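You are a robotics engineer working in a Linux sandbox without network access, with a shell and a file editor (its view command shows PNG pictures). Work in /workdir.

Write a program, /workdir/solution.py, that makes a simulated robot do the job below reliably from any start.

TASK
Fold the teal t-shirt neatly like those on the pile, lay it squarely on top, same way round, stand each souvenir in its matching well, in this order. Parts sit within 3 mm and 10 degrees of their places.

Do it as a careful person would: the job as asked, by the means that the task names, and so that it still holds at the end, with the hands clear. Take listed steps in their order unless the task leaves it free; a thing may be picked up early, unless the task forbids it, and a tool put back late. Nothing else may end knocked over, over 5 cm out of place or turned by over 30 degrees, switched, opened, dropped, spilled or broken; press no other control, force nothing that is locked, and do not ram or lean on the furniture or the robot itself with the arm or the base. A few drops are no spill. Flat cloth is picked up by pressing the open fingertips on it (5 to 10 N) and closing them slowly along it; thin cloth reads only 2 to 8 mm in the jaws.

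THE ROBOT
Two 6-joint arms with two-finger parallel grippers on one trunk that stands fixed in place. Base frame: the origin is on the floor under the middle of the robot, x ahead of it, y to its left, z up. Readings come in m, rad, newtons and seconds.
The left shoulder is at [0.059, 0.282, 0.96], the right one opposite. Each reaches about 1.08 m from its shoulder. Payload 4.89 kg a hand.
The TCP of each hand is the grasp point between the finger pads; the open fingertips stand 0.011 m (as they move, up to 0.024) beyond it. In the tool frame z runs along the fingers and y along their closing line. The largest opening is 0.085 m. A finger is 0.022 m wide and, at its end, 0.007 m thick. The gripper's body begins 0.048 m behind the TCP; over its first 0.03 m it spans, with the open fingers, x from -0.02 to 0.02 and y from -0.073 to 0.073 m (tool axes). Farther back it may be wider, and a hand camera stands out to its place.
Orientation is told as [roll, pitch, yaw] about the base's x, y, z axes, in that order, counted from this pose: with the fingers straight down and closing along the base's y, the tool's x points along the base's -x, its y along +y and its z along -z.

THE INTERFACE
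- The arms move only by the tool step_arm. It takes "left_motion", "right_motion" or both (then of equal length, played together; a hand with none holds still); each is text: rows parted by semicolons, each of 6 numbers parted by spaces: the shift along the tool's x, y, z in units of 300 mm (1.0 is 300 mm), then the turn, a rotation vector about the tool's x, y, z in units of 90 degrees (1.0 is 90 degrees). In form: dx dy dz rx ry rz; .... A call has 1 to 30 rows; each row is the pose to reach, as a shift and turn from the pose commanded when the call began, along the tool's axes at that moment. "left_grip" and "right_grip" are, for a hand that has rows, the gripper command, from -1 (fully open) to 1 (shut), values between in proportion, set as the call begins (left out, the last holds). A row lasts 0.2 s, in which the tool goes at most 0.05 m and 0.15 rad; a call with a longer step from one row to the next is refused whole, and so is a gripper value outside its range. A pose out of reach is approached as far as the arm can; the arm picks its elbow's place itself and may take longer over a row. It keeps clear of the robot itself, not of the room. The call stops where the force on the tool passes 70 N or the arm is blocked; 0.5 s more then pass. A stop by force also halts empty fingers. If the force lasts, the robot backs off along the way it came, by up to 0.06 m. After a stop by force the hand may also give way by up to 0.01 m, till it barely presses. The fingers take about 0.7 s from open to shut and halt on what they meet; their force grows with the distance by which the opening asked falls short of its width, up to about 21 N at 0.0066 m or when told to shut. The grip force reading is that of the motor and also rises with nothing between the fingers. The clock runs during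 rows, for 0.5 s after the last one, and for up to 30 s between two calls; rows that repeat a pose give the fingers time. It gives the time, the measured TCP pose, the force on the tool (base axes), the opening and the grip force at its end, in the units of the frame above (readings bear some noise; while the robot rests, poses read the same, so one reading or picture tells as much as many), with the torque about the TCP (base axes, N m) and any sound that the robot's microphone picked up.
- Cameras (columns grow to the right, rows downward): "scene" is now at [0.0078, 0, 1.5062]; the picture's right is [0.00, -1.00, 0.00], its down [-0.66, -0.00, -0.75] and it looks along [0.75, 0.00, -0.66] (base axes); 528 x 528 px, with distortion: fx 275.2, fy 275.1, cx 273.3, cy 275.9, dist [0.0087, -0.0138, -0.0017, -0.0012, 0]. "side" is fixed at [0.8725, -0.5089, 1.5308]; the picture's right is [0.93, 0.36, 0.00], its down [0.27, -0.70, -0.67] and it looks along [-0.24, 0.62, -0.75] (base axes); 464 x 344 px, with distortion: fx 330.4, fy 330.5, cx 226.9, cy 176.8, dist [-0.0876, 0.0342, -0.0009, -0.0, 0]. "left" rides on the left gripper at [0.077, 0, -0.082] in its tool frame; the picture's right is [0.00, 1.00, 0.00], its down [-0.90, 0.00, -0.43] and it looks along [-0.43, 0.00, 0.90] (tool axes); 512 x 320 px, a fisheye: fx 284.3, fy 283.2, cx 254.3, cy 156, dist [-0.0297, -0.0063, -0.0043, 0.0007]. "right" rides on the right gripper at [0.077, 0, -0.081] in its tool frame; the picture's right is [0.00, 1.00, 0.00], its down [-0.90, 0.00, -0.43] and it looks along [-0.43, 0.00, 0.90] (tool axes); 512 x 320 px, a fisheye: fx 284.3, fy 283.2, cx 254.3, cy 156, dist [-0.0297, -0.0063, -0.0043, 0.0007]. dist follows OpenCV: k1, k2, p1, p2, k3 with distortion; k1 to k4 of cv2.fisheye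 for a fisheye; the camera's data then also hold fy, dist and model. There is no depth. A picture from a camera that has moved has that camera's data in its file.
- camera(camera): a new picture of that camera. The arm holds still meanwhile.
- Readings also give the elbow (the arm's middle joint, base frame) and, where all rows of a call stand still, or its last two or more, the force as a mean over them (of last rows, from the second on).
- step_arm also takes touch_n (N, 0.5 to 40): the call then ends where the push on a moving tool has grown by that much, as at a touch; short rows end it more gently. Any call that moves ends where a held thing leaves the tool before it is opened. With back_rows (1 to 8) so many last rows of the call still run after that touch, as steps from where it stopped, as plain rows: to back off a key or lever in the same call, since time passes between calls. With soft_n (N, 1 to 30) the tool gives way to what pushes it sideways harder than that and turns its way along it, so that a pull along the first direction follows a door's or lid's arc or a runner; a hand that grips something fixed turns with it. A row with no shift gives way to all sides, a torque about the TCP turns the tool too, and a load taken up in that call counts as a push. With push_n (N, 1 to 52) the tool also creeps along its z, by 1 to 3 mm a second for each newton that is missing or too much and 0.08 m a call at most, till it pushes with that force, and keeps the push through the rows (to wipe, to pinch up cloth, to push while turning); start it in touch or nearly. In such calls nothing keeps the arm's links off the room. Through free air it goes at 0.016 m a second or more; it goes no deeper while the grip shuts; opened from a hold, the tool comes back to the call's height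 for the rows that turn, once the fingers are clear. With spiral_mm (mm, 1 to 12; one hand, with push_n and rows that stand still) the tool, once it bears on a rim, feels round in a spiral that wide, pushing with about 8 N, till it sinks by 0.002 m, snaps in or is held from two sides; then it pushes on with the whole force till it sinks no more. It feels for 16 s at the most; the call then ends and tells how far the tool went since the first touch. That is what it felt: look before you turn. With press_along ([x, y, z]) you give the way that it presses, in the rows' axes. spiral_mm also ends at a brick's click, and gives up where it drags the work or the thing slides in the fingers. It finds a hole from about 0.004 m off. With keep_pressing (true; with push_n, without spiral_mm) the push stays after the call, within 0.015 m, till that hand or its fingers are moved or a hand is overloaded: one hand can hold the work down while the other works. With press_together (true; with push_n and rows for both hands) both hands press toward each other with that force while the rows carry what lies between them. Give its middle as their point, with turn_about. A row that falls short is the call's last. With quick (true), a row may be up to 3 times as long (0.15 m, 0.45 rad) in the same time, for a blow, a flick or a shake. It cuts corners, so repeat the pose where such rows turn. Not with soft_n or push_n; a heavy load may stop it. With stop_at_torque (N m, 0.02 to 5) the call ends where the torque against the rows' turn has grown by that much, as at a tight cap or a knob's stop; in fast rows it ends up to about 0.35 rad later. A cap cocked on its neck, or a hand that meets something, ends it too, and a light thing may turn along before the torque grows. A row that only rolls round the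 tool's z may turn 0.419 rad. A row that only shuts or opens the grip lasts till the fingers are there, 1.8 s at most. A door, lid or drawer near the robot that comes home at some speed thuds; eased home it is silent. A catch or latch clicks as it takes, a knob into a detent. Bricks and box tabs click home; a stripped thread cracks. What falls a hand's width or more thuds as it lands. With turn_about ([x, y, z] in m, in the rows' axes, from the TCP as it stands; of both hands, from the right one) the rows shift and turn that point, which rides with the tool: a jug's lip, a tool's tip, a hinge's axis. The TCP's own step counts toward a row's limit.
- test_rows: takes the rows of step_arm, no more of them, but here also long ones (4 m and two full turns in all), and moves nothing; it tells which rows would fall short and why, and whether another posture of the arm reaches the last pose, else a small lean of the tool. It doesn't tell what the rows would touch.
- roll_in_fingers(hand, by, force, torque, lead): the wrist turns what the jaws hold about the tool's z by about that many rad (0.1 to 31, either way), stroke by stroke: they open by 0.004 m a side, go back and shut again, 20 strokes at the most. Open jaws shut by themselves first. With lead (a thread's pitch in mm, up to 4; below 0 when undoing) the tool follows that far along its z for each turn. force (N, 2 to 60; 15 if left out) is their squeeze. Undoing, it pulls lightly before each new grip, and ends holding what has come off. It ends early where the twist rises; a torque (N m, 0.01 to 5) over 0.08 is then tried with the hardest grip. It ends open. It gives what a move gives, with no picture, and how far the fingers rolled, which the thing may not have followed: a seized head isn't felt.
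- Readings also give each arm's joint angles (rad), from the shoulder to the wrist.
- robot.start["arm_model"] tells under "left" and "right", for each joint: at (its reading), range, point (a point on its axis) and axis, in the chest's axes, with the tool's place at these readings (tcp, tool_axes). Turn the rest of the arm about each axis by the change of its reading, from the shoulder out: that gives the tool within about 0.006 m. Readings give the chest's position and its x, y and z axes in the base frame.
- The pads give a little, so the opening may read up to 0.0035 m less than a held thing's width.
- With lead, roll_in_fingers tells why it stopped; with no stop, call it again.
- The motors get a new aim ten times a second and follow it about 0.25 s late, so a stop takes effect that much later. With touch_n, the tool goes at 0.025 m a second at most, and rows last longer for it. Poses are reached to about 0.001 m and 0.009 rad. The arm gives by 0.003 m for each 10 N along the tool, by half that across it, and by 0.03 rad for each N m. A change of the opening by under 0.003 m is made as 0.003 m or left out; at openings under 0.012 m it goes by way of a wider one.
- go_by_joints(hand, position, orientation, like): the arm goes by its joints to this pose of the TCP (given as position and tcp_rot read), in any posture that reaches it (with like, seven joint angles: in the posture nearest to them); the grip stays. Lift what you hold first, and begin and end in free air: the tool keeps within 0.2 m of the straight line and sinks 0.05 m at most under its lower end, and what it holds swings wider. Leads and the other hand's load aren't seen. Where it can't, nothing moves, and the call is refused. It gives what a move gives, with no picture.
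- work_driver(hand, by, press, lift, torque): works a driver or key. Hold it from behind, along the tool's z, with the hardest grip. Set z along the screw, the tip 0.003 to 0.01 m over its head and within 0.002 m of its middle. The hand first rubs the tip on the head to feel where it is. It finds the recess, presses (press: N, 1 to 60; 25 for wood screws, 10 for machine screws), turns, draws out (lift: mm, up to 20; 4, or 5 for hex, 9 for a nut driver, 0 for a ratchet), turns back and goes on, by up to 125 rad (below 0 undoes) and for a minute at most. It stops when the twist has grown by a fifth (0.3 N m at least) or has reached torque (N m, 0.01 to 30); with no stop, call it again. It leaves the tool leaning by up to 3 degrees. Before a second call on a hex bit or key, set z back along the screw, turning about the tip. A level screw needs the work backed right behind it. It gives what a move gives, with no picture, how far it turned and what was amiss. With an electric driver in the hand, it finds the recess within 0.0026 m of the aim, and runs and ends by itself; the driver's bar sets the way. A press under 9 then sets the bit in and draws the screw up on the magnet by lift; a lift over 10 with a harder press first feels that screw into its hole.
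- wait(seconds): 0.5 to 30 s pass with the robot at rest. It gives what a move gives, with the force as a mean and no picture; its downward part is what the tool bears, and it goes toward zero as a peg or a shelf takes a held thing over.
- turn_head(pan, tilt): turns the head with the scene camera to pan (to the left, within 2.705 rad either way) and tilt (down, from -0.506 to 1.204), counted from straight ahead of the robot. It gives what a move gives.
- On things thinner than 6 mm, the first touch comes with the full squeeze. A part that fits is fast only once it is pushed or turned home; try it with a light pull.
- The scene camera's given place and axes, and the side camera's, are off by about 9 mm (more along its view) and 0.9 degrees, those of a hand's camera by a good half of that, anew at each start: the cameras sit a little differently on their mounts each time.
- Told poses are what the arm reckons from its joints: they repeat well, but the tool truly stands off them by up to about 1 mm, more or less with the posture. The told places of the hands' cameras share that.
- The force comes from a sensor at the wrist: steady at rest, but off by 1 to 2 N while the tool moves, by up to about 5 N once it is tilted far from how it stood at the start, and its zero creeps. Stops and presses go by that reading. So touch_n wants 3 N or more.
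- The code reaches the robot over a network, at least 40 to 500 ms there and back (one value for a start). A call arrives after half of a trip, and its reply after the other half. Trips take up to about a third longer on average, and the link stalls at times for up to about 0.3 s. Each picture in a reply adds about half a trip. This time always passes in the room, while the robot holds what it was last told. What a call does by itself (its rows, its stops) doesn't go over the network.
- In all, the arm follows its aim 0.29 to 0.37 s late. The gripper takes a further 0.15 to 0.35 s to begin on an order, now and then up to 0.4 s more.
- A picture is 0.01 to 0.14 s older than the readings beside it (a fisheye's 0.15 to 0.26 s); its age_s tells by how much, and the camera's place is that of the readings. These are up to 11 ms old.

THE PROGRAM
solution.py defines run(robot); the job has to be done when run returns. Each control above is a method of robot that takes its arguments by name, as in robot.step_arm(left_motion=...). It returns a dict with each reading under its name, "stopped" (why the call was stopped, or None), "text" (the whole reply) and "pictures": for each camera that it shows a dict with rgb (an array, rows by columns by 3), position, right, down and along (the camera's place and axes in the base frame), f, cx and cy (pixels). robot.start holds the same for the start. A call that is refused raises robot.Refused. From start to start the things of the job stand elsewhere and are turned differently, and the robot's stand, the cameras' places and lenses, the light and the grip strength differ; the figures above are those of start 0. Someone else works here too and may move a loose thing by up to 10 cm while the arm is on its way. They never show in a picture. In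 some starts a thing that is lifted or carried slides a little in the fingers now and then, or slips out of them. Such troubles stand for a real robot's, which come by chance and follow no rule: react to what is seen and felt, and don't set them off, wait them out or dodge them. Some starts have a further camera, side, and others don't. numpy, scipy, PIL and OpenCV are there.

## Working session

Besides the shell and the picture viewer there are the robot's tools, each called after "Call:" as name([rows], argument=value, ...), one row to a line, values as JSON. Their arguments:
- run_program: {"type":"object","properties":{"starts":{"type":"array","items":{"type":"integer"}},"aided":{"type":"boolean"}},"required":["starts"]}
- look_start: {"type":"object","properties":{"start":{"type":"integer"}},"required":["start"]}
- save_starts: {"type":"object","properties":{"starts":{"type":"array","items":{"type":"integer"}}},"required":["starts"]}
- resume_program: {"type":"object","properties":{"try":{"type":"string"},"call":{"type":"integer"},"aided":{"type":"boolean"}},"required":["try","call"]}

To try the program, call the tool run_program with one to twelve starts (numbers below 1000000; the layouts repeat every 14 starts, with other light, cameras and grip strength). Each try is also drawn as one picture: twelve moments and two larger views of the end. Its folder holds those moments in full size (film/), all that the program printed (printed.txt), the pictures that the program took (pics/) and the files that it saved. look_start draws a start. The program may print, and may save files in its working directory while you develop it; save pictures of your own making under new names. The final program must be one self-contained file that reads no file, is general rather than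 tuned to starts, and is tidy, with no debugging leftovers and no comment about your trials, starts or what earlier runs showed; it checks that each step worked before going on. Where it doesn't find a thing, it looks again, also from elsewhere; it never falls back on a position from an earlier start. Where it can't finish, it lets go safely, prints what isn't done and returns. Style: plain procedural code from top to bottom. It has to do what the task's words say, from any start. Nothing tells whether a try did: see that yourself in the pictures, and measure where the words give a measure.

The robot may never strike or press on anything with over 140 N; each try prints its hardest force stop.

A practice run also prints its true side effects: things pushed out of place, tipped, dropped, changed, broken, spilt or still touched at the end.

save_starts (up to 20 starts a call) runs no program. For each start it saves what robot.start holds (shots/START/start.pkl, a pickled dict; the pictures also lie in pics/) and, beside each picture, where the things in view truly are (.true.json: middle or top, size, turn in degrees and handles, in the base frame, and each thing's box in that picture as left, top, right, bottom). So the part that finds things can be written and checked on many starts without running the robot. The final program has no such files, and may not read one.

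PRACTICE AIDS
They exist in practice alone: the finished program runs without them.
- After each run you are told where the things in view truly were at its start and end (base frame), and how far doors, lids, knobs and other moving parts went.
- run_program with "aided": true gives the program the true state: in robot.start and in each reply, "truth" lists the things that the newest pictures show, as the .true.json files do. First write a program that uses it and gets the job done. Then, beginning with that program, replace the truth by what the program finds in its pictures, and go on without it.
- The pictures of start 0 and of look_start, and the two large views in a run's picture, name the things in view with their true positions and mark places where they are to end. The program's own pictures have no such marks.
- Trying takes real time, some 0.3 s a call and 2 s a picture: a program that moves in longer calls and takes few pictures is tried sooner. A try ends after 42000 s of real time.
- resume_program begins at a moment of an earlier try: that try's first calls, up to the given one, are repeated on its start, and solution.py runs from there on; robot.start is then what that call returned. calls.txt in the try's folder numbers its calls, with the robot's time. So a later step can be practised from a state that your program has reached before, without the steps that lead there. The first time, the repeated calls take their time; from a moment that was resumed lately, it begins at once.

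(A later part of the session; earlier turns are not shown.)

Call:
run_program(starts=[57,62,63,100,101,102,103,104,105,106,109,113], aided=true)

```text
start 57: the program ran to its end; ended at 239 s after 168 calls; force stops 0; side effects: none; picture: runs/027_start57/film.png
truly, at the start (base frame, m): teal t-shirt middle [0.861, -0.228, 0.766], its own corners (two of the hem, then the upper outer ends) [[0.818, -0.27, 0.746], [0.825, -0.217, 0.742], [0.882, -0.255, 0.741], [0.804, -0.094, 0.747]], the middle of its top edge [0.883, -0.177, 0.742], 20% lying open; souvenir stand middle [0.885, 0.235, 0.747], turned -54.0 degrees; white souvenir pawn middle [0.821, 0.095, 0.762], turned 174.0 degrees; yellow souvenir cube middle [0.729, 0.234, 0.752], turned 75.0 degrees; red souvenir house middle [1.028, -0.001, 0.758], turned 112.0 degrees; purple souvenir tower middle [0.764, -0.145, 0.767], turned 67.0 degrees; orange souvenir vase middle [0.749, -0.033, 0.763], turned 11.0 degrees; folded teal t-shirt middle [0.832, -0.612, 0.771], turned -103.0 degrees
truly, at the end (base frame, m): teal t-shirt middle [0.861, -0.228, 0.766], its own corners (two of the hem, then the upper outer ends) [[0.818, -0.27, 0.746], [0.825, -0.217, 0.742], [0.882, -0.255, 0.741], [0.804, -0.094, 0.747]], the middle of its top edge [0.883, -0.177, 0.742], 20% lying open; souvenir stand middle [0.883, 0.237, 0.747], turned -54.0 degrees; white souvenir pawn middle [0.906, 0.281, 0.77], turned -175.0 degrees; yellow souvenir cube middle [0.934, 0.244, 0.76], turned 36.0 degrees; red souvenir house middle [0.882, 0.237, 0.766], turned 126.0 degrees; purple souvenir tower middle [0.834, 0.228, 0.775], turned 37.0 degrees; orange souvenir vase middle [0.861, 0.19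, 0.771], turned 1.0 degrees; folded teal t-shirt middle [0.832, -0.612, 0.771], turned -103.0 degrees; folded teal t-shirt middle [0.839, -0.626, 0.75], turned -106.0 degrees

start 62: the program ran to its end; ended at 293 s after 200 calls; force stops 0; side effects: none; picture: runs/027_start62/film.png
truly, at the start (base frame, m): teal t-shirt middle [0.754, -0.257, 0.766], its own corners (two of the hem, then the upper outer ends) [[0.713, -0.301, 0.746], [0.719, -0.247, 0.742], [0.777, -0.284, 0.741], [0.695, -0.124, 0.747]], the middle of its top edge [0.776, -0.206, 0.742], 20% lying open; souvenir stand middle [0.897, 0.117, 0.747], turned 65.0 degrees; white souvenir pawn middle [0.736, 0.244, 0.762], turned -51.0 degrees; yellow souvenir cube middle [0.808, 0.228, 0.752], turned 91.0 degrees; red souvenir house middle [0.641, 0.013, 0.758], turned -78.0 degrees; purple souvenir tower middle [0.657, 0.287, 0.767], turned -132.0 degrees; orange souvenir vase middle [0.642, 0.14, 0.763], turned 129.0 degrees
truly, at the end (base frame, m): teal t-shirt middle [0.754, -0.257, 0.766], its own corners (two of the hem, then the upper outer ends) [[0.713, -0.301, 0.746], [0.719, -0.247, 0.742], [0.777, -0.284, 0.741], [0.695, -0.124, 0.747]], the middle of its top edge [0.776, -0.206, 0.742], 20% lying open; souvenir stand middle [0.89, 0.116, 0.747], turned 65.0 degrees; white souvenir pawn middle [0.839, 0.115, 0.77], turned -54.0 degrees; yellow souvenir cube middle [0.86, 0.157, 0.76], turned 64.0 degrees; red souvenir house middle [0.891, 0.117, 0.766], turned -115.0 degrees; purple souvenir tower middle [0.922, 0.077, 0.775], turned -114.0 degrees; orange souvenir vase middle [0.942, 0.118, 0.771], turned 145.0 degrees; folded teal t-shirt middle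 [0.84, -0.519, 0.771], turned -115.0 degrees; folded teal t-shirt middle [0.846, -0.525, 0.75], turned -118.0 degrees

start 63: the program ran to its end; ended at 538 s after 341 calls; force stops 0; side effects: none; picture: runs/027_start63/film.png
truly, at the start (base frame, m): teal t-shirt middle [0.835, -0.301, 0.766], its own corners (two of the hem, then the upper outer ends) [[0.785, -0.334, 0.746], [0.802, -0.283, 0.742], [0.851, -0.332, 0.741], [0.805, -0.158, 0.747]], the middle of its top edge [0.867, -0.255, 0.742], 20% lying open; souvenir stand middle [0.894, 0.064, 0.747], turned 99.0 degrees; white souvenir pawn middle [0.864, -0.193, 0.762], turned -167.0 degrees; yellow souvenir cube middle [0.727, 0.041, 0.752], turned 64.0 degrees; red souvenir house middle [0.684, 0.149, 0.758], turned -83.0 degrees; purple souvenir tower middle [0.738, 0.204, 0.767], turned 44.0 degrees; orange souvenir vase middle [0.753, -0.107, 0.763], turned -84.0 degrees; folded teal t-shirt middle [0.752, -0.733, 0.771], turned -80.0 degrees; folded teal t-shirt middle [0.765, -0.732, 0.75], turned -83.0 degrees
truly, at the end (base frame, m): teal t-shirt middle [0.835, -0.301, 0.766], its own corners (two of the hem, then the upper outer ends) [[0.785, -0.334, 0.746], [0.802, -0.283, 0.742], [0.851, -0.332, 0.741], [0.805, -0.158, 0.747]], the middle of its top edge [0.867, -0.255, 0.742], 20% lying open; souvenir stand middle [0.89, 0.066, 0.747], turned 98.0 degrees; white souvenir pawn middle [0.848, 0.037, 0.77], turned -156.0 degrees; yellow souvenir cube middle [0.841, 0.083, 0.76], turned 99.0 degrees; red souvenir house middle [0.889, 0.066, 0.766], turned 99.0 degrees; purple souvenir tower middle [0.937, 0.05, 0.775], turned 99.0 degrees; orange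 souvenir vase middle [0.932, 0.095, 0.771], turned -139.0 degrees

start 100: the program ran to its end; ended at 247 s after 157 calls; force stops 0; side effects: none; picture: runs/027_start100/film.png
truly, at the start (base frame, m): teal t-shirt middle [0.873, -0.325, 0.766], its own corners (two of the hem, then the upper outer ends) [[0.825, -0.36, 0.746], [0.84, -0.308, 0.742], [0.891, -0.355, 0.741], [0.838, -0.183, 0.747]], the middle of its top edge [0.904, -0.278, 0.742], 20% lying open; souvenir stand middle [0.934, 0.164, 0.747], turned -143.0 degrees; white souvenir pawn middle [0.77, -0.024, 0.762], turned -117.0 degrees; yellow souvenir cube middle [0.857, -0.127, 0.752], turned 142.0 degrees; red souvenir house middle [0.676, 0.246, 0.758], turned -102.0 degrees; purple souvenir tower middle [0.791, 0.022, 0.767], turned -4.0 degrees; orange souvenir vase middle [0.773, 0.111, 0.763], turned -160.0 degrees; folded teal t-shirt middle [0.849, -0.615, 0.771], turned -65.0 degrees
truly, at the end (base frame, m): teal t-shirt middle [0.873, -0.325, 0.766], its own corners (two of the hem, then the upper outer ends) [[0.825, -0.36, 0.746], [0.84, -0.308, 0.742], [0.891, -0.355, 0.741], [0.838, -0.183, 0.747]], the middle of its top edge [0.904, -0.278, 0.742], 20% lying open; souvenir stand middle [0.932, 0.161, 0.747], turned -143.0 degrees; white souvenir pawn middle [0.977, 0.138, 0.77], turned -85.0 degrees; yellow souvenir cube middle [0.94, 0.112, 0.76], turned 127.0 degrees; red souvenir house middle [0.932, 0.161, 0.766], turned -144.0 degrees; purple souvenir tower middle [0.923, 0.21, 0.775], turned 37.0 degrees; orange souvenir vase middle [0.887, 0.183, 0.771], turned -137.0 degrees; folded teal t-shirt middle [0.849, -0.615, 0.771],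 turned -65.0 degrees

start 101: the program ran to its end; ended at 251 s after 157 calls; force stops 0; side effects: none; picture: runs/027_start101/film.png
truly, at the start (base frame, m): teal t-shirt middle [0.753, -0.377, 0.766], its own corners (two of the hem, then the upper outer ends) [[0.693, -0.38, 0.746], [0.734, -0.345, 0.742], [0.75, -0.412, 0.741], [0.801, -0.239, 0.747]], the middle of its top edge [0.804, -0.355, 0.742], 20% lying open; souvenir stand middle [0.933, 0.16, 0.747], turned -130.0 degrees; white souvenir pawn middle [0.686, 0.164, 0.762], turned -30.0 degrees; yellow souvenir cube middle [0.819, -0.02, 0.752], turned 137.0 degrees; red souvenir house middle [0.707, 0.067, 0.758], turned -5.0 degrees; purple souvenir tower middle [0.745, 0.243, 0.767], turned 96.0 degrees; orange souvenir vase middle [0.723, -0.155, 0.763], turned -95.0 degrees
truly, at the end (base frame, m): teal t-shirt middle [0.753, -0.377, 0.766], its own corners (two of the hem, then the upper outer ends) [[0.693, -0.38, 0.746], [0.734, -0.345, 0.742], [0.75, -0.412, 0.741], [0.801, -0.239, 0.747]], the middle of its top edge [0.804, -0.355, 0.742], 20% lying open; souvenir stand middle [0.931, 0.165, 0.747], turned -129.0 degrees; white souvenir pawn middle [0.981, 0.153, 0.77], turned 10.0 degrees; yellow souvenir cube middle [0.951, 0.117, 0.76], turned 141.0 degrees; red souvenir house middle [0.931, 0.166, 0.766], turned 51.0 degrees; purple souvenir tower middle [0.911, 0.209, 0.775], turned 50.0 degrees; orange souvenir vase middle [0.882, 0.175, 0.771], turned -94.0 degrees; folded teal t-shirt middle [0.781, -0.614, 0.771], turned -82.0 degrees; folded teal t-shirt middle [0.795, -0.614, 0.75], turned -84.0 degrees

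start 102: the program ran to its end; ended at 269 s after 159 calls; force stops 0; side effects: none; picture: runs/027_start102/film.png
truly, at the start (base frame, m): teal t-shirt middle [0.742, -0.218, 0.766], its own corners (two of the hem, then the upper outer ends) [[0.685, -0.236, 0.746], [0.716, -0.192, 0.742], [0.748, -0.253, 0.741], [0.755, -0.073, 0.747]], the middle of its top edge [0.786, -0.184, 0.742], 20% lying open; souvenir stand middle [0.774, 0.062, 0.747], turned 11.0 degrees; white souvenir pawn middle [0.856, 0.294, 0.762], turned 96.0 degrees; yellow souvenir cube middle [0.687, 0.196, 0.752], turned -104.0 degrees; red souvenir house middle [0.925, 0.181, 0.758], turned -4.0 degrees; purple souvenir tower middle [0.923, -0.034, 0.767], turned -161.0 degrees; orange souvenir vase middle [0.614, 0.033, 0.763], turned 38.0 degrees
truly, at the end (base frame, m): teal t-shirt middle [0.742, -0.218, 0.766], its own corners (two of the hem, then the upper outer ends) [[0.685, -0.236, 0.746], [0.716, -0.192, 0.742], [0.748, -0.253, 0.741], [0.755, -0.073, 0.747]], the middle of its top edge [0.786, -0.184, 0.742], 20% lying open; souvenir stand middle [0.776, 0.064, 0.747], turned 12.0 degrees; white souvenir pawn middle [0.746, 0.103, 0.77], turned 83.0 degrees; yellow souvenir cube middle [0.791, 0.112, 0.76], turned -78.0 degrees; red souvenir house middle [0.777, 0.063, 0.766], turned 12.0 degrees; purple souvenir tower middle [0.764, 0.015, 0.775], turned -168.0 degrees; orange souvenir vase middle [0.809, 0.025, 0.771], turned 39.0 degrees; folded teal t-shirt middle [0.859, -0.572, 0.771], turned -82.0 degrees

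start 103: the program ran to its end; ended at 252 s after 159 calls; force stops 0; side effects: none; picture: runs/027_start103/film.png
truly, at the start (base frame, m): teal t-shirt middle [0.836, -0.254, 0.766], its own corners (two of the hem, then the upper outer ends) [[0.779, -0.273, 0.746], [0.809, -0.228, 0.742], [0.843, -0.288, 0.741], [0.846, -0.109, 0.747]], the middle of its top edge [0.879, -0.219, 0.742], 21% lying open; souvenir stand middle [0.927, 0.188, 0.747], turned -145.0 degrees; white souvenir pawn middle [0.689, 0.013, 0.762], turned -130.0 degrees; yellow souvenir cube middle [0.709, 0.223, 0.752], turned 115.0 degrees; red souvenir house middle [0.786, 0.151, 0.758], turned -64.0 degrees; purple souvenir tower middle [0.72, 0.13, 0.767], turned -17.0 degrees; orange souvenir vase middle [0.65, 0.092, 0.763], turned 89.0 degrees
truly, at the end (base frame, m): teal t-shirt middle [0.836, -0.254, 0.766], its own corners (two of the hem, then the upper outer ends) [[0.779, -0.273, 0.746], [0.809, -0.228, 0.742], [0.843, -0.288, 0.741], [0.846, -0.109, 0.747]], the middle of its top edge [0.879, -0.219, 0.742], 21% lying open; souvenir stand middle [0.921, 0.185, 0.747], turned -144.0 degrees; white souvenir pawn middle [0.965, 0.161, 0.77], turned -75.0 degrees; yellow souvenir cube middle [0.928, 0.135, 0.76], turned 125.0 degrees; red souvenir house middle [0.921, 0.184, 0.766], turned -144.0 degrees; purple souvenir tower middle [0.912, 0.233, 0.775], turned 35.0 degrees; orange souvenir vase middle [0.874, 0.207, 0.771], turned 89.0 degrees

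start 104: the program ran to its end; ended at 231 s after 153 calls; force stops 0; side effects: none; picture: runs/027_start104/film.png
truly, at the start (base frame, m): teal t-shirt middle [0.754, -0.257, 0.766], its own corners (two of the hem, then the upper outer ends) [[0.713, -0.301, 0.746], [0.719, -0.247, 0.742], [0.777, -0.284, 0.741], [0.695, -0.124, 0.747]], the middle of its top edge [0.776, -0.206, 0.742], 20% lying open; souvenir stand middle [0.897, 0.117, 0.747], turned 65.0 degrees; white souvenir pawn middle [0.736, 0.244, 0.762], turned -51.0 degrees; yellow souvenir cube middle [0.808, 0.228, 0.752], turned 91.0 degrees; red souvenir house middle [0.641, 0.013, 0.758], turned -78.0 degrees; purple souvenir tower middle [0.657, 0.287, 0.767], turned -132.0 degrees; orange souvenir vase middle [0.642, 0.14, 0.763], turned 129.0 degrees
truly, at the end (base frame, m): teal t-shirt middle [0.754, -0.257, 0.766], its own corners (two of the hem, then the upper outer ends) [[0.713, -0.301, 0.746], [0.719, -0.247, 0.742], [0.777, -0.284, 0.741], [0.695, -0.124, 0.747]], the middle of its top edge [0.776, -0.206, 0.742], 20% lying open; souvenir stand middle [0.896, 0.115, 0.747], turned 65.0 degrees; white souvenir pawn middle [0.846, 0.114, 0.77], turned -58.0 degrees; yellow souvenir cube middle [0.866, 0.156, 0.76], turned 65.0 degrees; red souvenir house middle [0.895, 0.115, 0.766], turned -115.0 degrees; purple souvenir tower middle [0.927, 0.077, 0.775], turned -115.0 degrees; orange souvenir vase middle [0.947, 0.118, 0.771], turned 174.0 degrees; folded teal t-shirt middle [0.84, -0.519, 0.771], turned -115.0 degrees; folded teal t-shirt middle [0.846, -0.525, 0.75], turned -118.0 degrees

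start 105: the program ran to its end; ended at 227 s after 157 calls; force stops 0; side effects: none; picture: runs/027_start105/film.png
truly, at the start (base frame, m): teal t-shirt middle [0.835, -0.301, 0.766], its own corners (two of the hem, then the upper outer ends) [[0.785, -0.334, 0.746], [0.802, -0.283, 0.742], [0.851, -0.332, 0.741], [0.805, -0.158, 0.747]], the middle of its top edge [0.867, -0.255, 0.742], 20% lying open; souvenir stand middle [0.894, 0.064, 0.747], turned 99.0 degrees; white souvenir pawn middle [0.864, -0.193, 0.762], turned -167.0 degrees; yellow souvenir cube middle [0.727, 0.041, 0.752], turned 64.0 degrees; red souvenir house middle [0.684, 0.149, 0.758], turned -83.0 degrees; purple souvenir tower middle [0.738, 0.204, 0.767], turned 44.0 degrees; orange souvenir vase middle [0.753, -0.107, 0.763], turned -84.0 degrees
truly, at the end (base frame, m): teal t-shirt middle [0.835, -0.301, 0.766], its own corners (two of the hem, then the upper outer ends) [[0.785, -0.334, 0.746], [0.802, -0.283, 0.742], [0.851, -0.332, 0.741], [0.805, -0.158, 0.747]], the middle of its top edge [0.867, -0.255, 0.742], 20% lying open; souvenir stand middle [0.892, 0.069, 0.747], turned 99.0 degrees; white souvenir pawn middle [0.852, 0.04, 0.77], turned 179.0 degrees; yellow souvenir cube middle [0.843, 0.085, 0.76], turned 100.0 degrees; red souvenir house middle [0.892, 0.069, 0.766], turned -80.0 degrees; purple souvenir tower middle [0.94, 0.055, 0.775], turned 100.0 degrees; orange souvenir vase middle [0.933, 0.1, 0.771], turned -58.0 degrees

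start 106: the program ran to its end; ended at 204 s after 148 calls; force stops 0; side effects: none; picture: runs/027_start106/film.png
truly, at the start (base frame, m): teal t-shirt middle [0.85, -0.216, 0.766], its own corners (two of the hem, then the upper outer ends) [[0.805, -0.255, 0.746], [0.815, -0.202, 0.742], [0.87, -0.245, 0.741], [0.803, -0.078, 0.747]], the middle of its top edge [0.876, -0.167, 0.742], 20% lying open; souvenir stand middle [0.823, 0.086, 0.747], turned -4.0 degrees; white souvenir pawn middle [0.82, 0.266, 0.762], turned 59.0 degrees; yellow souvenir cube middle [0.883, 0.304, 0.752], turned 54.0 degrees; red souvenir house middle [0.711, 0.308, 0.758], turned -83.0 degrees; purple souvenir tower middle [0.64, 0.168, 0.767], turned 102.0 degrees; orange souvenir vase middle [0.636, 0.23, 0.763], turned 82.0 degrees
truly, at the end (base frame, m): teal t-shirt middle [0.85, -0.216, 0.766], its own corners (two of the hem, then the upper outer ends) [[0.805, -0.255, 0.746], [0.815, -0.202, 0.742], [0.87, -0.245, 0.741], [0.803, -0.078, 0.747]], the middle of its top edge [0.876, -0.167, 0.742], 20% lying open; souvenir stand middle [0.824, 0.087, 0.747], turned -5.0 degrees; white souvenir pawn middle [0.807, 0.133, 0.77], turned 52.0 degrees; yellow souvenir cube middle [0.852, 0.13, 0.76], turned 85.0 degrees; red souvenir house middle [0.823, 0.087, 0.766], turned -5.0 degrees; purple souvenir tower middle [0.799, 0.043, 0.775], turned 86.0 degrees; orange souvenir vase middle [0.845, 0.04, 0.771], turned 80.0 degrees; folded teal t-shirt middle [0.745, -0.529, 0.771], turned -77.0 degrees; folded teal t-shirt middle [0.758, -0.528, 0.75], turned -80.0 degrees

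start 109: the program ran to its end; ended at 258 s after 175 calls; force stops 0; side effects: none; picture: runs/027_start109/film.png
truly, at the start (base frame, m): teal t-shirt middle [0.748, -0.418, 0.766], its own corners (two of the hem, then the upper outer ends) [[0.689, -0.425, 0.746], [0.727, -0.387, 0.742], [0.749, -0.453, 0.741], [0.787, -0.277, 0.747]], the middle of its top edge [0.798, -0.392, 0.742], 21% lying open; souvenir stand middle [0.858, -0.077, 0.747], turned 115.0 degrees; white souvenir pawn middle [0.664, 0.009, 0.762], turned -45.0 degrees; yellow souvenir cube middle [1.024, 0.005, 0.752], turned -155.0 degrees; red souvenir house middle [0.732, -0.113, 0.758], turned -95.0 degrees; purple souvenir tower middle [0.612, -0.113, 0.767], turned -46.0 degrees; orange souvenir vase middle [0.806, 0.099, 0.763], turned 23.0 degrees
truly, at the end (base frame, m): teal t-shirt middle [0.748, -0.418, 0.766], its own corners (two of the hem, then the upper outer ends) [[0.689, -0.425, 0.746], [0.727, -0.387, 0.742], [0.749, -0.453, 0.741], [0.787, -0.277, 0.747]], the middle of its top edge [0.798, -0.392, 0.742], 21% lying open; souvenir stand middle [0.858, -0.075, 0.747], turned 114.0 degrees; white souvenir pawn middle [0.826, -0.113, 0.77], turned -20.0 degrees; yellow souvenir cube middle [0.807, -0.072, 0.76], turned -155.0 degrees; red souvenir house middle [0.858, -0.074, 0.766], turned -66.0 degrees; purple souvenir tower middle [0.909, -0.077, 0.775], turned -66.0 degrees; orange souvenir vase middle [0.89, -0.034, 0.771], turned 55.0 degrees

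start 113: the program ran to its end; ended at 288 s after 193 calls; force stops 0; side effects: none; picture: runs/027_start113/film.png
truly, at the start (base frame, m): teal t-shirt middle [0.861, -0.228, 0.766], its own corners (two of the hem, then the upper outer ends) [[0.818, -0.27, 0.746], [0.825, -0.217, 0.742], [0.882, -0.255, 0.741], [0.804, -0.094, 0.747]], the middle of its top edge [0.883, -0.177, 0.742], 20% lying open; souvenir stand middle [0.885, 0.235, 0.747], turned -54.0 degrees; white souvenir pawn middle [0.821, 0.095, 0.762], turned 174.0 degrees; yellow souvenir cube middle [0.729, 0.234, 0.752], turned 75.0 degrees; red souvenir house middle [1.028, -0.001, 0.758], turned 112.0 degrees; purple souvenir tower middle [0.764, -0.145, 0.767], turned 67.0 degrees; orange souvenir vase middle [0.749, -0.033, 0.763], turned 11.0 degrees
truly, at the end (base frame, m): teal t-shirt middle [0.861, -0.228, 0.766], its own corners (two of the hem, then the upper outer ends) [[0.818, -0.27, 0.746], [0.825, -0.217, 0.742], [0.882, -0.255, 0.741], [0.804, -0.094, 0.747]], the middle of its top edge [0.883, -0.177, 0.742], 20% lying open; souvenir stand middle [0.882, 0.232, 0.747], turned -54.0 degrees; white souvenir pawn middle [0.904, 0.277, 0.77], turned 162.0 degrees; yellow souvenir cube middle [0.931, 0.239, 0.76], turned 36.0 degrees; red souvenir house middle [0.882, 0.233, 0.766], turned 126.0 degrees; purple souvenir tower middle [0.832, 0.223, 0.775], turned 36.0 degrees; orange souvenir vase middle [0.859, 0.185, 0.771], turned 0.0 degrees; folded teal t-shirt middle [0.832, -0.612, 0.771], turned -103.0 degrees
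```

```bash
cd /workdir && ls && wc -l src/*.py
```

```text
dev
old
pics
runs
shots
solution.py
src
start0
v
  244 src/a_base.py
  172 src/b_vision.py
  244 src/c_things.py
  442 src/d_carry.py
  115 src/e_pile.py
  287 src/f_cloth.py
  235 src/g_fold.py
  108 src/h_job.py
   50 src/z_dev.py
 1897 total
```

```bash
cd /workdir && grep -nE 'plan|see|TROUBLE|took|insert' runs/027_start63/log.txt | cut -c1-200 | head -120
```

```text
3:[10.1|19]   see house [0.684, 0.1493, 1.683] err [0.0, 0.3] -0.6 tilt 0 misfit 0.64 
4:[10.1|19]   see cube [0.7255, 0.0425, 1.167] err [-1.5, 1.5] 2.9 tilt 0 misfit 0.62 
5:[10.1|19]   see vase [0.7523, -0.1036, 0.1343] err [-0.7, 3.4] 1.7 tilt 0 misfit 0.47 
6:[10.1|19]   see pawn [0.8612, -0.1874, 0.1173] err [-2.8, 5.6] -6.3 tilt 0 misfit 0.46 
7:[10.1|19]   see tower [0.7374, 0.2047, 0.7186] err [-0.6, 0.7] -2.8 tilt 0 misfit 0.78 
8:[10.1|19]   see stand [0.8921, 0.0661, 1.7264] err [-1.9, 2.1] -0.1 tilt 0
10:[10.1|19] plan house left 1.4232 tilt [0, 0] [0.658, 0.345, 1.683] False
11:[12.5|23]   see house [0.6839, 0.1494, 1.6685] err [-0.1, 0.4] -1.4 tilt 0 misfit 0.39 
12:[18.2|29] took house 0.036 [-0.3, 0.1, 0.8]
14:[27.1|46]   see house [0.6589, 0.3455, 1.6782] err [-0.1, 0.5] -0.8 tilt 0 misfit 0.37 
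15:[27.1|46] plan cube left 1.4121 tilt [0, 0] [0.718, 0.345, 1.167] False
17:[29.6|50]   see cube [0.7263, 0.0412, 1.1026] err [-0.7, 0.2] -0.8 tilt 0 misfit 0.41 
18:[34.9|56] took cube 0.0248 [-0.1, -0.1, 1.0]
20:[44.2|74]   see cube [0.7188, 0.3442, 1.1382] err [-0.2, 0.2] -1.8 tilt 0 misfit 0.50 
21:[44.2|74] plan tower left 1.3516 tilt [0, 0] [0.718, 0.405, 0.7186] False
22:[46.4|78]   see tower [0.7379, 0.2038, 0.7743] err [-0.1, -0.2] 0.4 tilt 0 misfit 0.52 
23:[51.9|85] took tower 0.016 [0.0, 0.2, 1.3]
25:[60.5|102]   see tower [0.718, 0.4046, 0.6806] err [0.0, 0.6] -2.0 tilt 0 misfit 0.52 
26:[60.5|102] plan vase left 1.3179 tilt [0, 0] [0.778, 0.33, 0.1343] False
27:[63.6|107]   see vase [0.7532, -0.1074, 0.1343] err [0.2, -0.4] 1.7 tilt 0 misfit 0.28 
28:[69.0|113] took vase 0.0255 [0.4, 0.0, 1.2]
30:[75.3|124]   see vase [0.7674, 0.3546, 3.3044] err [3.4, -22.4] -37.7 tilt 81 misfit 0.74 LYING
31:[75.3|125] plan pawn left 0.9033 tilt [26, 26] [0.643, 0.405, 0.1173] False
32:[78.4|129]   see pawn [0.8641, -0.1925, 0.1173] err [0.1, 0.5] -6.3 tilt 0 misfit 0.24 
33:[84.1|310] took pawn 0.02 [-1.2, 0.1, 1.2]
35:[94.8|329]   see pawn [0.6428, 0.4052, -0.0437] err [-0.2, 0.2] -15.5 tilt 0 misfit 0.32 
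36:[97.4|333]   see vase [0.7676, 0.3547, 3.3076] err [3.6, -22.3] -37.5 tilt 81 misfit 0.48 LYING
37:[97.4|333] plan vase left -0.5139 tilt [26, 56] [0.738, 0.145, 0.0] False
38:[100.6|338]   see vase [0.7676, 0.3547, 3.3076] err [3.6, -22.3] -37.5 tilt 81 misfit 0.48 LYING
39:[106.3|345] took vase 0.0253 [-0.7, 0.2, 1.0]
41:[116.6|364]   see vase [0.7367, 0.1447, -0.1524] err [-1.3, 0.7] 2.3 tilt 0 misfit 0.29 
42:[116.6|364] plan vase left 1.2747 tilt [0, 0] [0.778, 0.33, -0.1524] False
43:[121.3|371]   see vase [0.7377, 0.1435, -0.1524] err [-0.3, -0.5] 2.3 tilt 0 misfit 0.22 
44:[127.0|378] took vase 0.0255 [-0.2, -0.4, 0.6]
46:[132.6|389]   see vase [0.766, 0.3406, 5.7844] err [11.0, 20.6] 23.4 tilt 81 misfit 0.83 LYING
47:[134.5|392]   see vase [0.7656, 0.3402, 5.7829] err [10.6, 20.2] 23.3 tilt 81 misfit 0.45 LYING
48:[134.5|392] plan vase left -0.3105 tilt [26, 56] [0.738, 0.145, 0.0] False
49:[137.7|398]   see vase [0.7656, 0.3402, 5.7829] err [10.6, 20.2] 23.3 tilt 81 misfit 0.45 LYING
51:[146.8|410]   see vase [0.766, 0.3404, 5.7795] err [11.0, 20.4] 23.1 tilt 81 misfit 0.44 LYING
52:[146.8|410] plan vase left -0.266 tilt [26, 56] [0.738, 0.145, 0.0] False
53:[150.0|415]   see vase [0.766, 0.3404, 5.7795] err [11.0, 20.4] 23.1 tilt 81 misfit 0.44 LYING
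55:[159.1|428]   see vase [0.7658, 0.3401, 5.7817] err [10.8, 20.1] 23.3 tilt 81 misfit 0.51 LYING
56:[159.1|428] plan vase left -0.2698 tilt [26, 56] [0.738, 0.145, 0.0] False
57:[162.2|432]   see vase [0.7658, 0.3401, 5.7817] err [10.8, 20.1] 23.3 tilt 81 misfit 0.51 LYING
59:[171.4|444]   see vase [0.7656, 0.3404, 5.7784] err [10.6, 20.4] 23.1 tilt 81 misfit 0.49 LYING
60:[171.4|445] plan vase left -0.3404 tilt [26, 56] [0.738, 0.145, 0.0] False
61:[174.7|449]   see vase [0.7656, 0.3404, 5.7784] err [10.6, 20.4] 23.1 tilt 81 misfit 0.49 LYING
63:[183.8|460]   see vase [0.7659, 0.3402, 5.7794] err [10.9, 20.2] 23.1 tilt 81 misfit 0.41 LYING
64:[183.8|461] plan vase left -0.2724 tilt [26, 56] [0.738, 0.145, 0.0] False
65:[186.9|465]   see vase [0.7659, 0.3402, 5.7794] err [10.9, 20.2] 23.1 tilt 81 misfit 0.41 LYING
67:[196.2|478]   see vase [0.7658, 0.3402, 5.7804] err [10.8, 20.2] 23.2 tilt 81 misfit 0.47 LYING
68:[196.2|479] plan vase left -0.2825 tilt [26, 56] [0.738, 0.145, 0.0] False
69:[199.4|483]   see vase [0.7658, 0.3402, 5.7804] err [10.8, 20.2] 23.2 tilt 81 misfit 0.47 LYING
71:[208.6|496]   see vase [0.7659, 0.3402, 5.7823] err [10.9, 20.2] 23.3 tilt 81 misfit 0.44 LYING
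72:[208.6|497] plan vase left -0.2464 tilt [26, 56] [0.738, 0.145, 0.0] False
73:[211.8|501]   see vase [0.7659, 0.3402, 5.7823] err [10.9, 20.2] 23.3 tilt 81 misfit 0.44 LYING
75:[221.1|513]   see vase [0.7659, 0.3403, 5.7875] err [10.9, 20.3] 23.6 tilt 81 misfit 0.37 LYING
76:[221.1|513] plan vase left -0.2358 tilt [26, 56] [0.738, 0.145, 0.0] False
77:[224.2|518]   see vase [0.7659, 0.3403, 5.7875] err [10.9, 20.3] 23.6 tilt 81 misfit 0.37 LYING
79:[233.4|530]   see vase [0.7659, 0.3403, 5.7747] err [10.9, 20.3] 22.9 tilt 81 misfit 0.45 LYING
80:[233.4|530] plan vase left -0.2977 tilt [26, 56] [0.738, 0.145, 0.0] False
81:[236.6|535]   see vase [0.7659, 0.3403, 5.7747] err [10.9, 20.3] 22.9 tilt 81 misfit 0.45 LYING
83:[245.9|548]   see vase [0.7659, 0.3402, 5.783] err [10.9, 20.2] 23.3 tilt 81 misfit 0.36 LYING
84:[245.9|548] plan vase left -0.2459 tilt [26, 56] [0.738, 0.145, 0.0] False
85:[249.3|553]   see vase [0.7659, 0.3402, 5.783] err [10.9, 20.2] 23.3 tilt 81 misfit 0.36 LYING
87:[258.7|564]   see vase [0.7657, 0.3404, 5.7857] err [10.7, 20.4] 23.5 tilt 81 misfit 0.38 LYING
88:[258.7|565] plan vase left -0.2879 tilt [26, 56] [0.738, 0.145, 0.0] False
89:[262.0|569]   see vase [0.7657, 0.3404, 5.7857] err [10.7, 20.4] 23.5 tilt 81 misfit 0.38 LYING
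90:[267.7|577] took vase 0.0255 [0.5, -0.3, 0.5]
92:[276.4|588]   see vase [0.7368, 0.145, 0.1445] err [-1.2, 1.0] -10.7 tilt 0 misfit 0.30 
93:[276.4|588] plan vase left 1.3044 tilt [0, 0] [0.778, 0.33, 0.1445] False
94:[280.3|592]   see vase [0.738, 0.1437, 0.1445] err [-0.0, -0.3] -10.7 tilt 0 misfit 0.26 
95:[285.8|596] took vase 0.0253 [0.2, -0.1, 0.3]
97:[294.6|607]   see vase [0.7781, 0.3295, -0.0616] err [0.1, -0.5] -22.5 tilt 0 misfit 0.22 
100:[297.2|610]   see stand [0.894, 0.064, 1.7256] err [0.0, 0.0] -0.1 tilt 0
103:[308.7|626]   see stand [0.9281, 0.3552, 1.7252] err [0.1, -0.8] -0.2 tilt 0
108:[311.0|628]   see stand [0.9281, 0.355, 1.7261] err [0.1, -1.0] -0.1 tilt 0
111:[322.3|644]   see stand [0.8907, 0.0662, 1.726] err [-0.3, -0.8] -0.1 tilt 0
113:[322.3|644] plan house left 1.4192 tilt [0, 0] [0.8907, 0.0662, 1.726] True
114:[325.0|647]   see house [0.6589, 0.3455, 1.6938] err [-0.1, 0.5] 0.0 tilt 0 misfit 0.34 
115:[330.5|652] took house 0.036 [0.4, -0.5, 0.5]
117:[334.6|658]   see house [0.7395, 0.2892, 1.7333] err [-17.5, -2.8] 0.3 tilt 90 misfit 0.67 LYING
118:[336.7|660]   see house [0.7392, 0.2893, 1.7288] err [-17.8, -2.7] 0.1 tilt 90 misfit 0.48 LYING
119:[336.7|660] plan house left -3.4347 tilt [34, 56] [0.738, 0.145, 0.0] False
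120:[339.2|663]   see house [0.7392, 0.2893, 1.7288] err [-17.8, -2.7] 0.1 tilt 90 misfit 0.48 LYING
121:[345.9|672] took house 0.0 [0.9, -1.0, 0.6]
122:[351.6|677]   see house [0.7077, 0.2869, 2.1601] err [-14.3, -10.1] -0.2 tilt 90 misfit 0.35 LYING
123:[351.6|677] plan house left -1.468 tilt [34, 56] [0.738, 0.145, 0.0] False
124:[354.3|680]   see house [0.7077, 0.2869, 2.1601] err [-14.3, -10.1] -0.2 tilt 90 misfit 0.35 LYING
125:[360.2|685] took house 0.036 [0.6, -0.3, 0.9]
127:[369.7|697]   see house [0.739, 0.145, 0.0772] err [1.0, 0.0] 4.4 tilt 0 misfit 0.87 
128:[369.7|697] plan house left 1.2387 tilt [0, 0] [0.8907, 0.0662, 4.8676] True
129:[372.1|700]   see house [0.7382, 0.1449, 0.0021] err [0.2, -0.1] 0.1 tilt 0 misfit 0.31 
130:[377.8|705] took house 0.036 [0.2, 0.1, 0.6]
132:[380.4|710]   see stand [0.8902, 0.066, 1.7263] err [-0.8, -1.0] -0.1 tilt 0
134:[384.2|715] insert house above 0.0061 [-0.8, 0.4, 1.7]
141:[390.9|726] plan cube left 1.3937 tilt [0, 0] [0.8425, 0.0825, 1.7263] True
142:[394.3|729]   see cube [0.7256, 0.3583, 1.2724] err [-0.4, 0.3] -1.1 tilt 0 misfit 0.48 
143:[394.3|729] plan cube left 1.2831 tilt [0, 0] [0.8425, 0.0825, 1.7263] True
144:[397.2|733]   see cube [0.725, 0.3581, 1.3287] err [-1.0, 0.1] 2.1 tilt 0 misfit 0.56 
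145:[402.7|737] took cube 0.0253 [0.2, 0.0, 0.4]
147:[405.8|743]   see stand [0.8889, 0.0669, 1.7299] err [-2.1, -0.1] 0.1 tilt 0
149:[409.5|748] insert cube above 0.0057 [0.2, 0.7, 0.1]
157:[431.2|785] plan vase left 1.1673 tilt [9, 9] [0.9292, 0.0974, 6.4423] True
159:[438.0|791]   see vase [0.8641, 0.4418, 2.9437] err [-6.9, -22.2] -8.3 tilt 81 misfit 1.06 LYING
160:[440.4|794]   see vase [0.8673, 0.441, 3.03] err [-3.7, -23.0] -3.4 tilt 81 misfit 0.54 LYING
161:[440.4|794] plan vase left 0.8177 tilt [26, 56] [0.738, 0.145, 0.0] False
162:[443.6|797]   see vase [0.8673, 0.441, 3.03] err [-3.7, -23.0] -3.4 tilt 81 misfit 0.54 LYING
163:[449.1|802] took vase 0.0255 [-1.3, 0.4, 1.6]
165:[453.7|808]   see vase [0.7917, 0.3265, 3.8083] err [14.7, -18.5] -6.8 tilt 81 misfit 0.47 LYING
166:[455.7|810]   see vase [0.7915, 0.3265, 3.812] err [14.5, -18.5] -6.6 tilt 81 misfit 0.37 LYING
167:[455.7|810] plan vase left 0.8671 tilt [26, 56] [0.738, 0.145, 0.0] False
168:[458.1|813]   see vase [0.7915, 0.3265, 3.812] err [14.5, -18.5] -6.6 tilt 81 misfit 0.37 LYING
169:[463.6|817] took vase 0.0255 [-1.4, 0.9, 1.6]
171:[473.1|830]   see vase [0.7369, 0.1459, 0.116] err [-1.1, 0.9] -32.4 tilt 0 misfit 0.27 
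172:[473.1|830] plan vase left 1.1898 tilt [9, 9] [0.9292, 0.0974, 6.4423] True
173:[477.1|834]   see vase [0.7379, 0.145, 0.116] err [-0.1, 0.0] -32.4 tilt 0 misfit 0.32 
174:[482.5|840] took vase 0.0255 [-0.1, 0.6, 1.0]
176:[485.3|844]   see stand [0.8905, 0.0662, 1.72] err [0.5, 0.2] -0.5 tilt 0
178:[489.2|848] insert vase above 0.0003 [-0.9, 0.3, 1.9]
```

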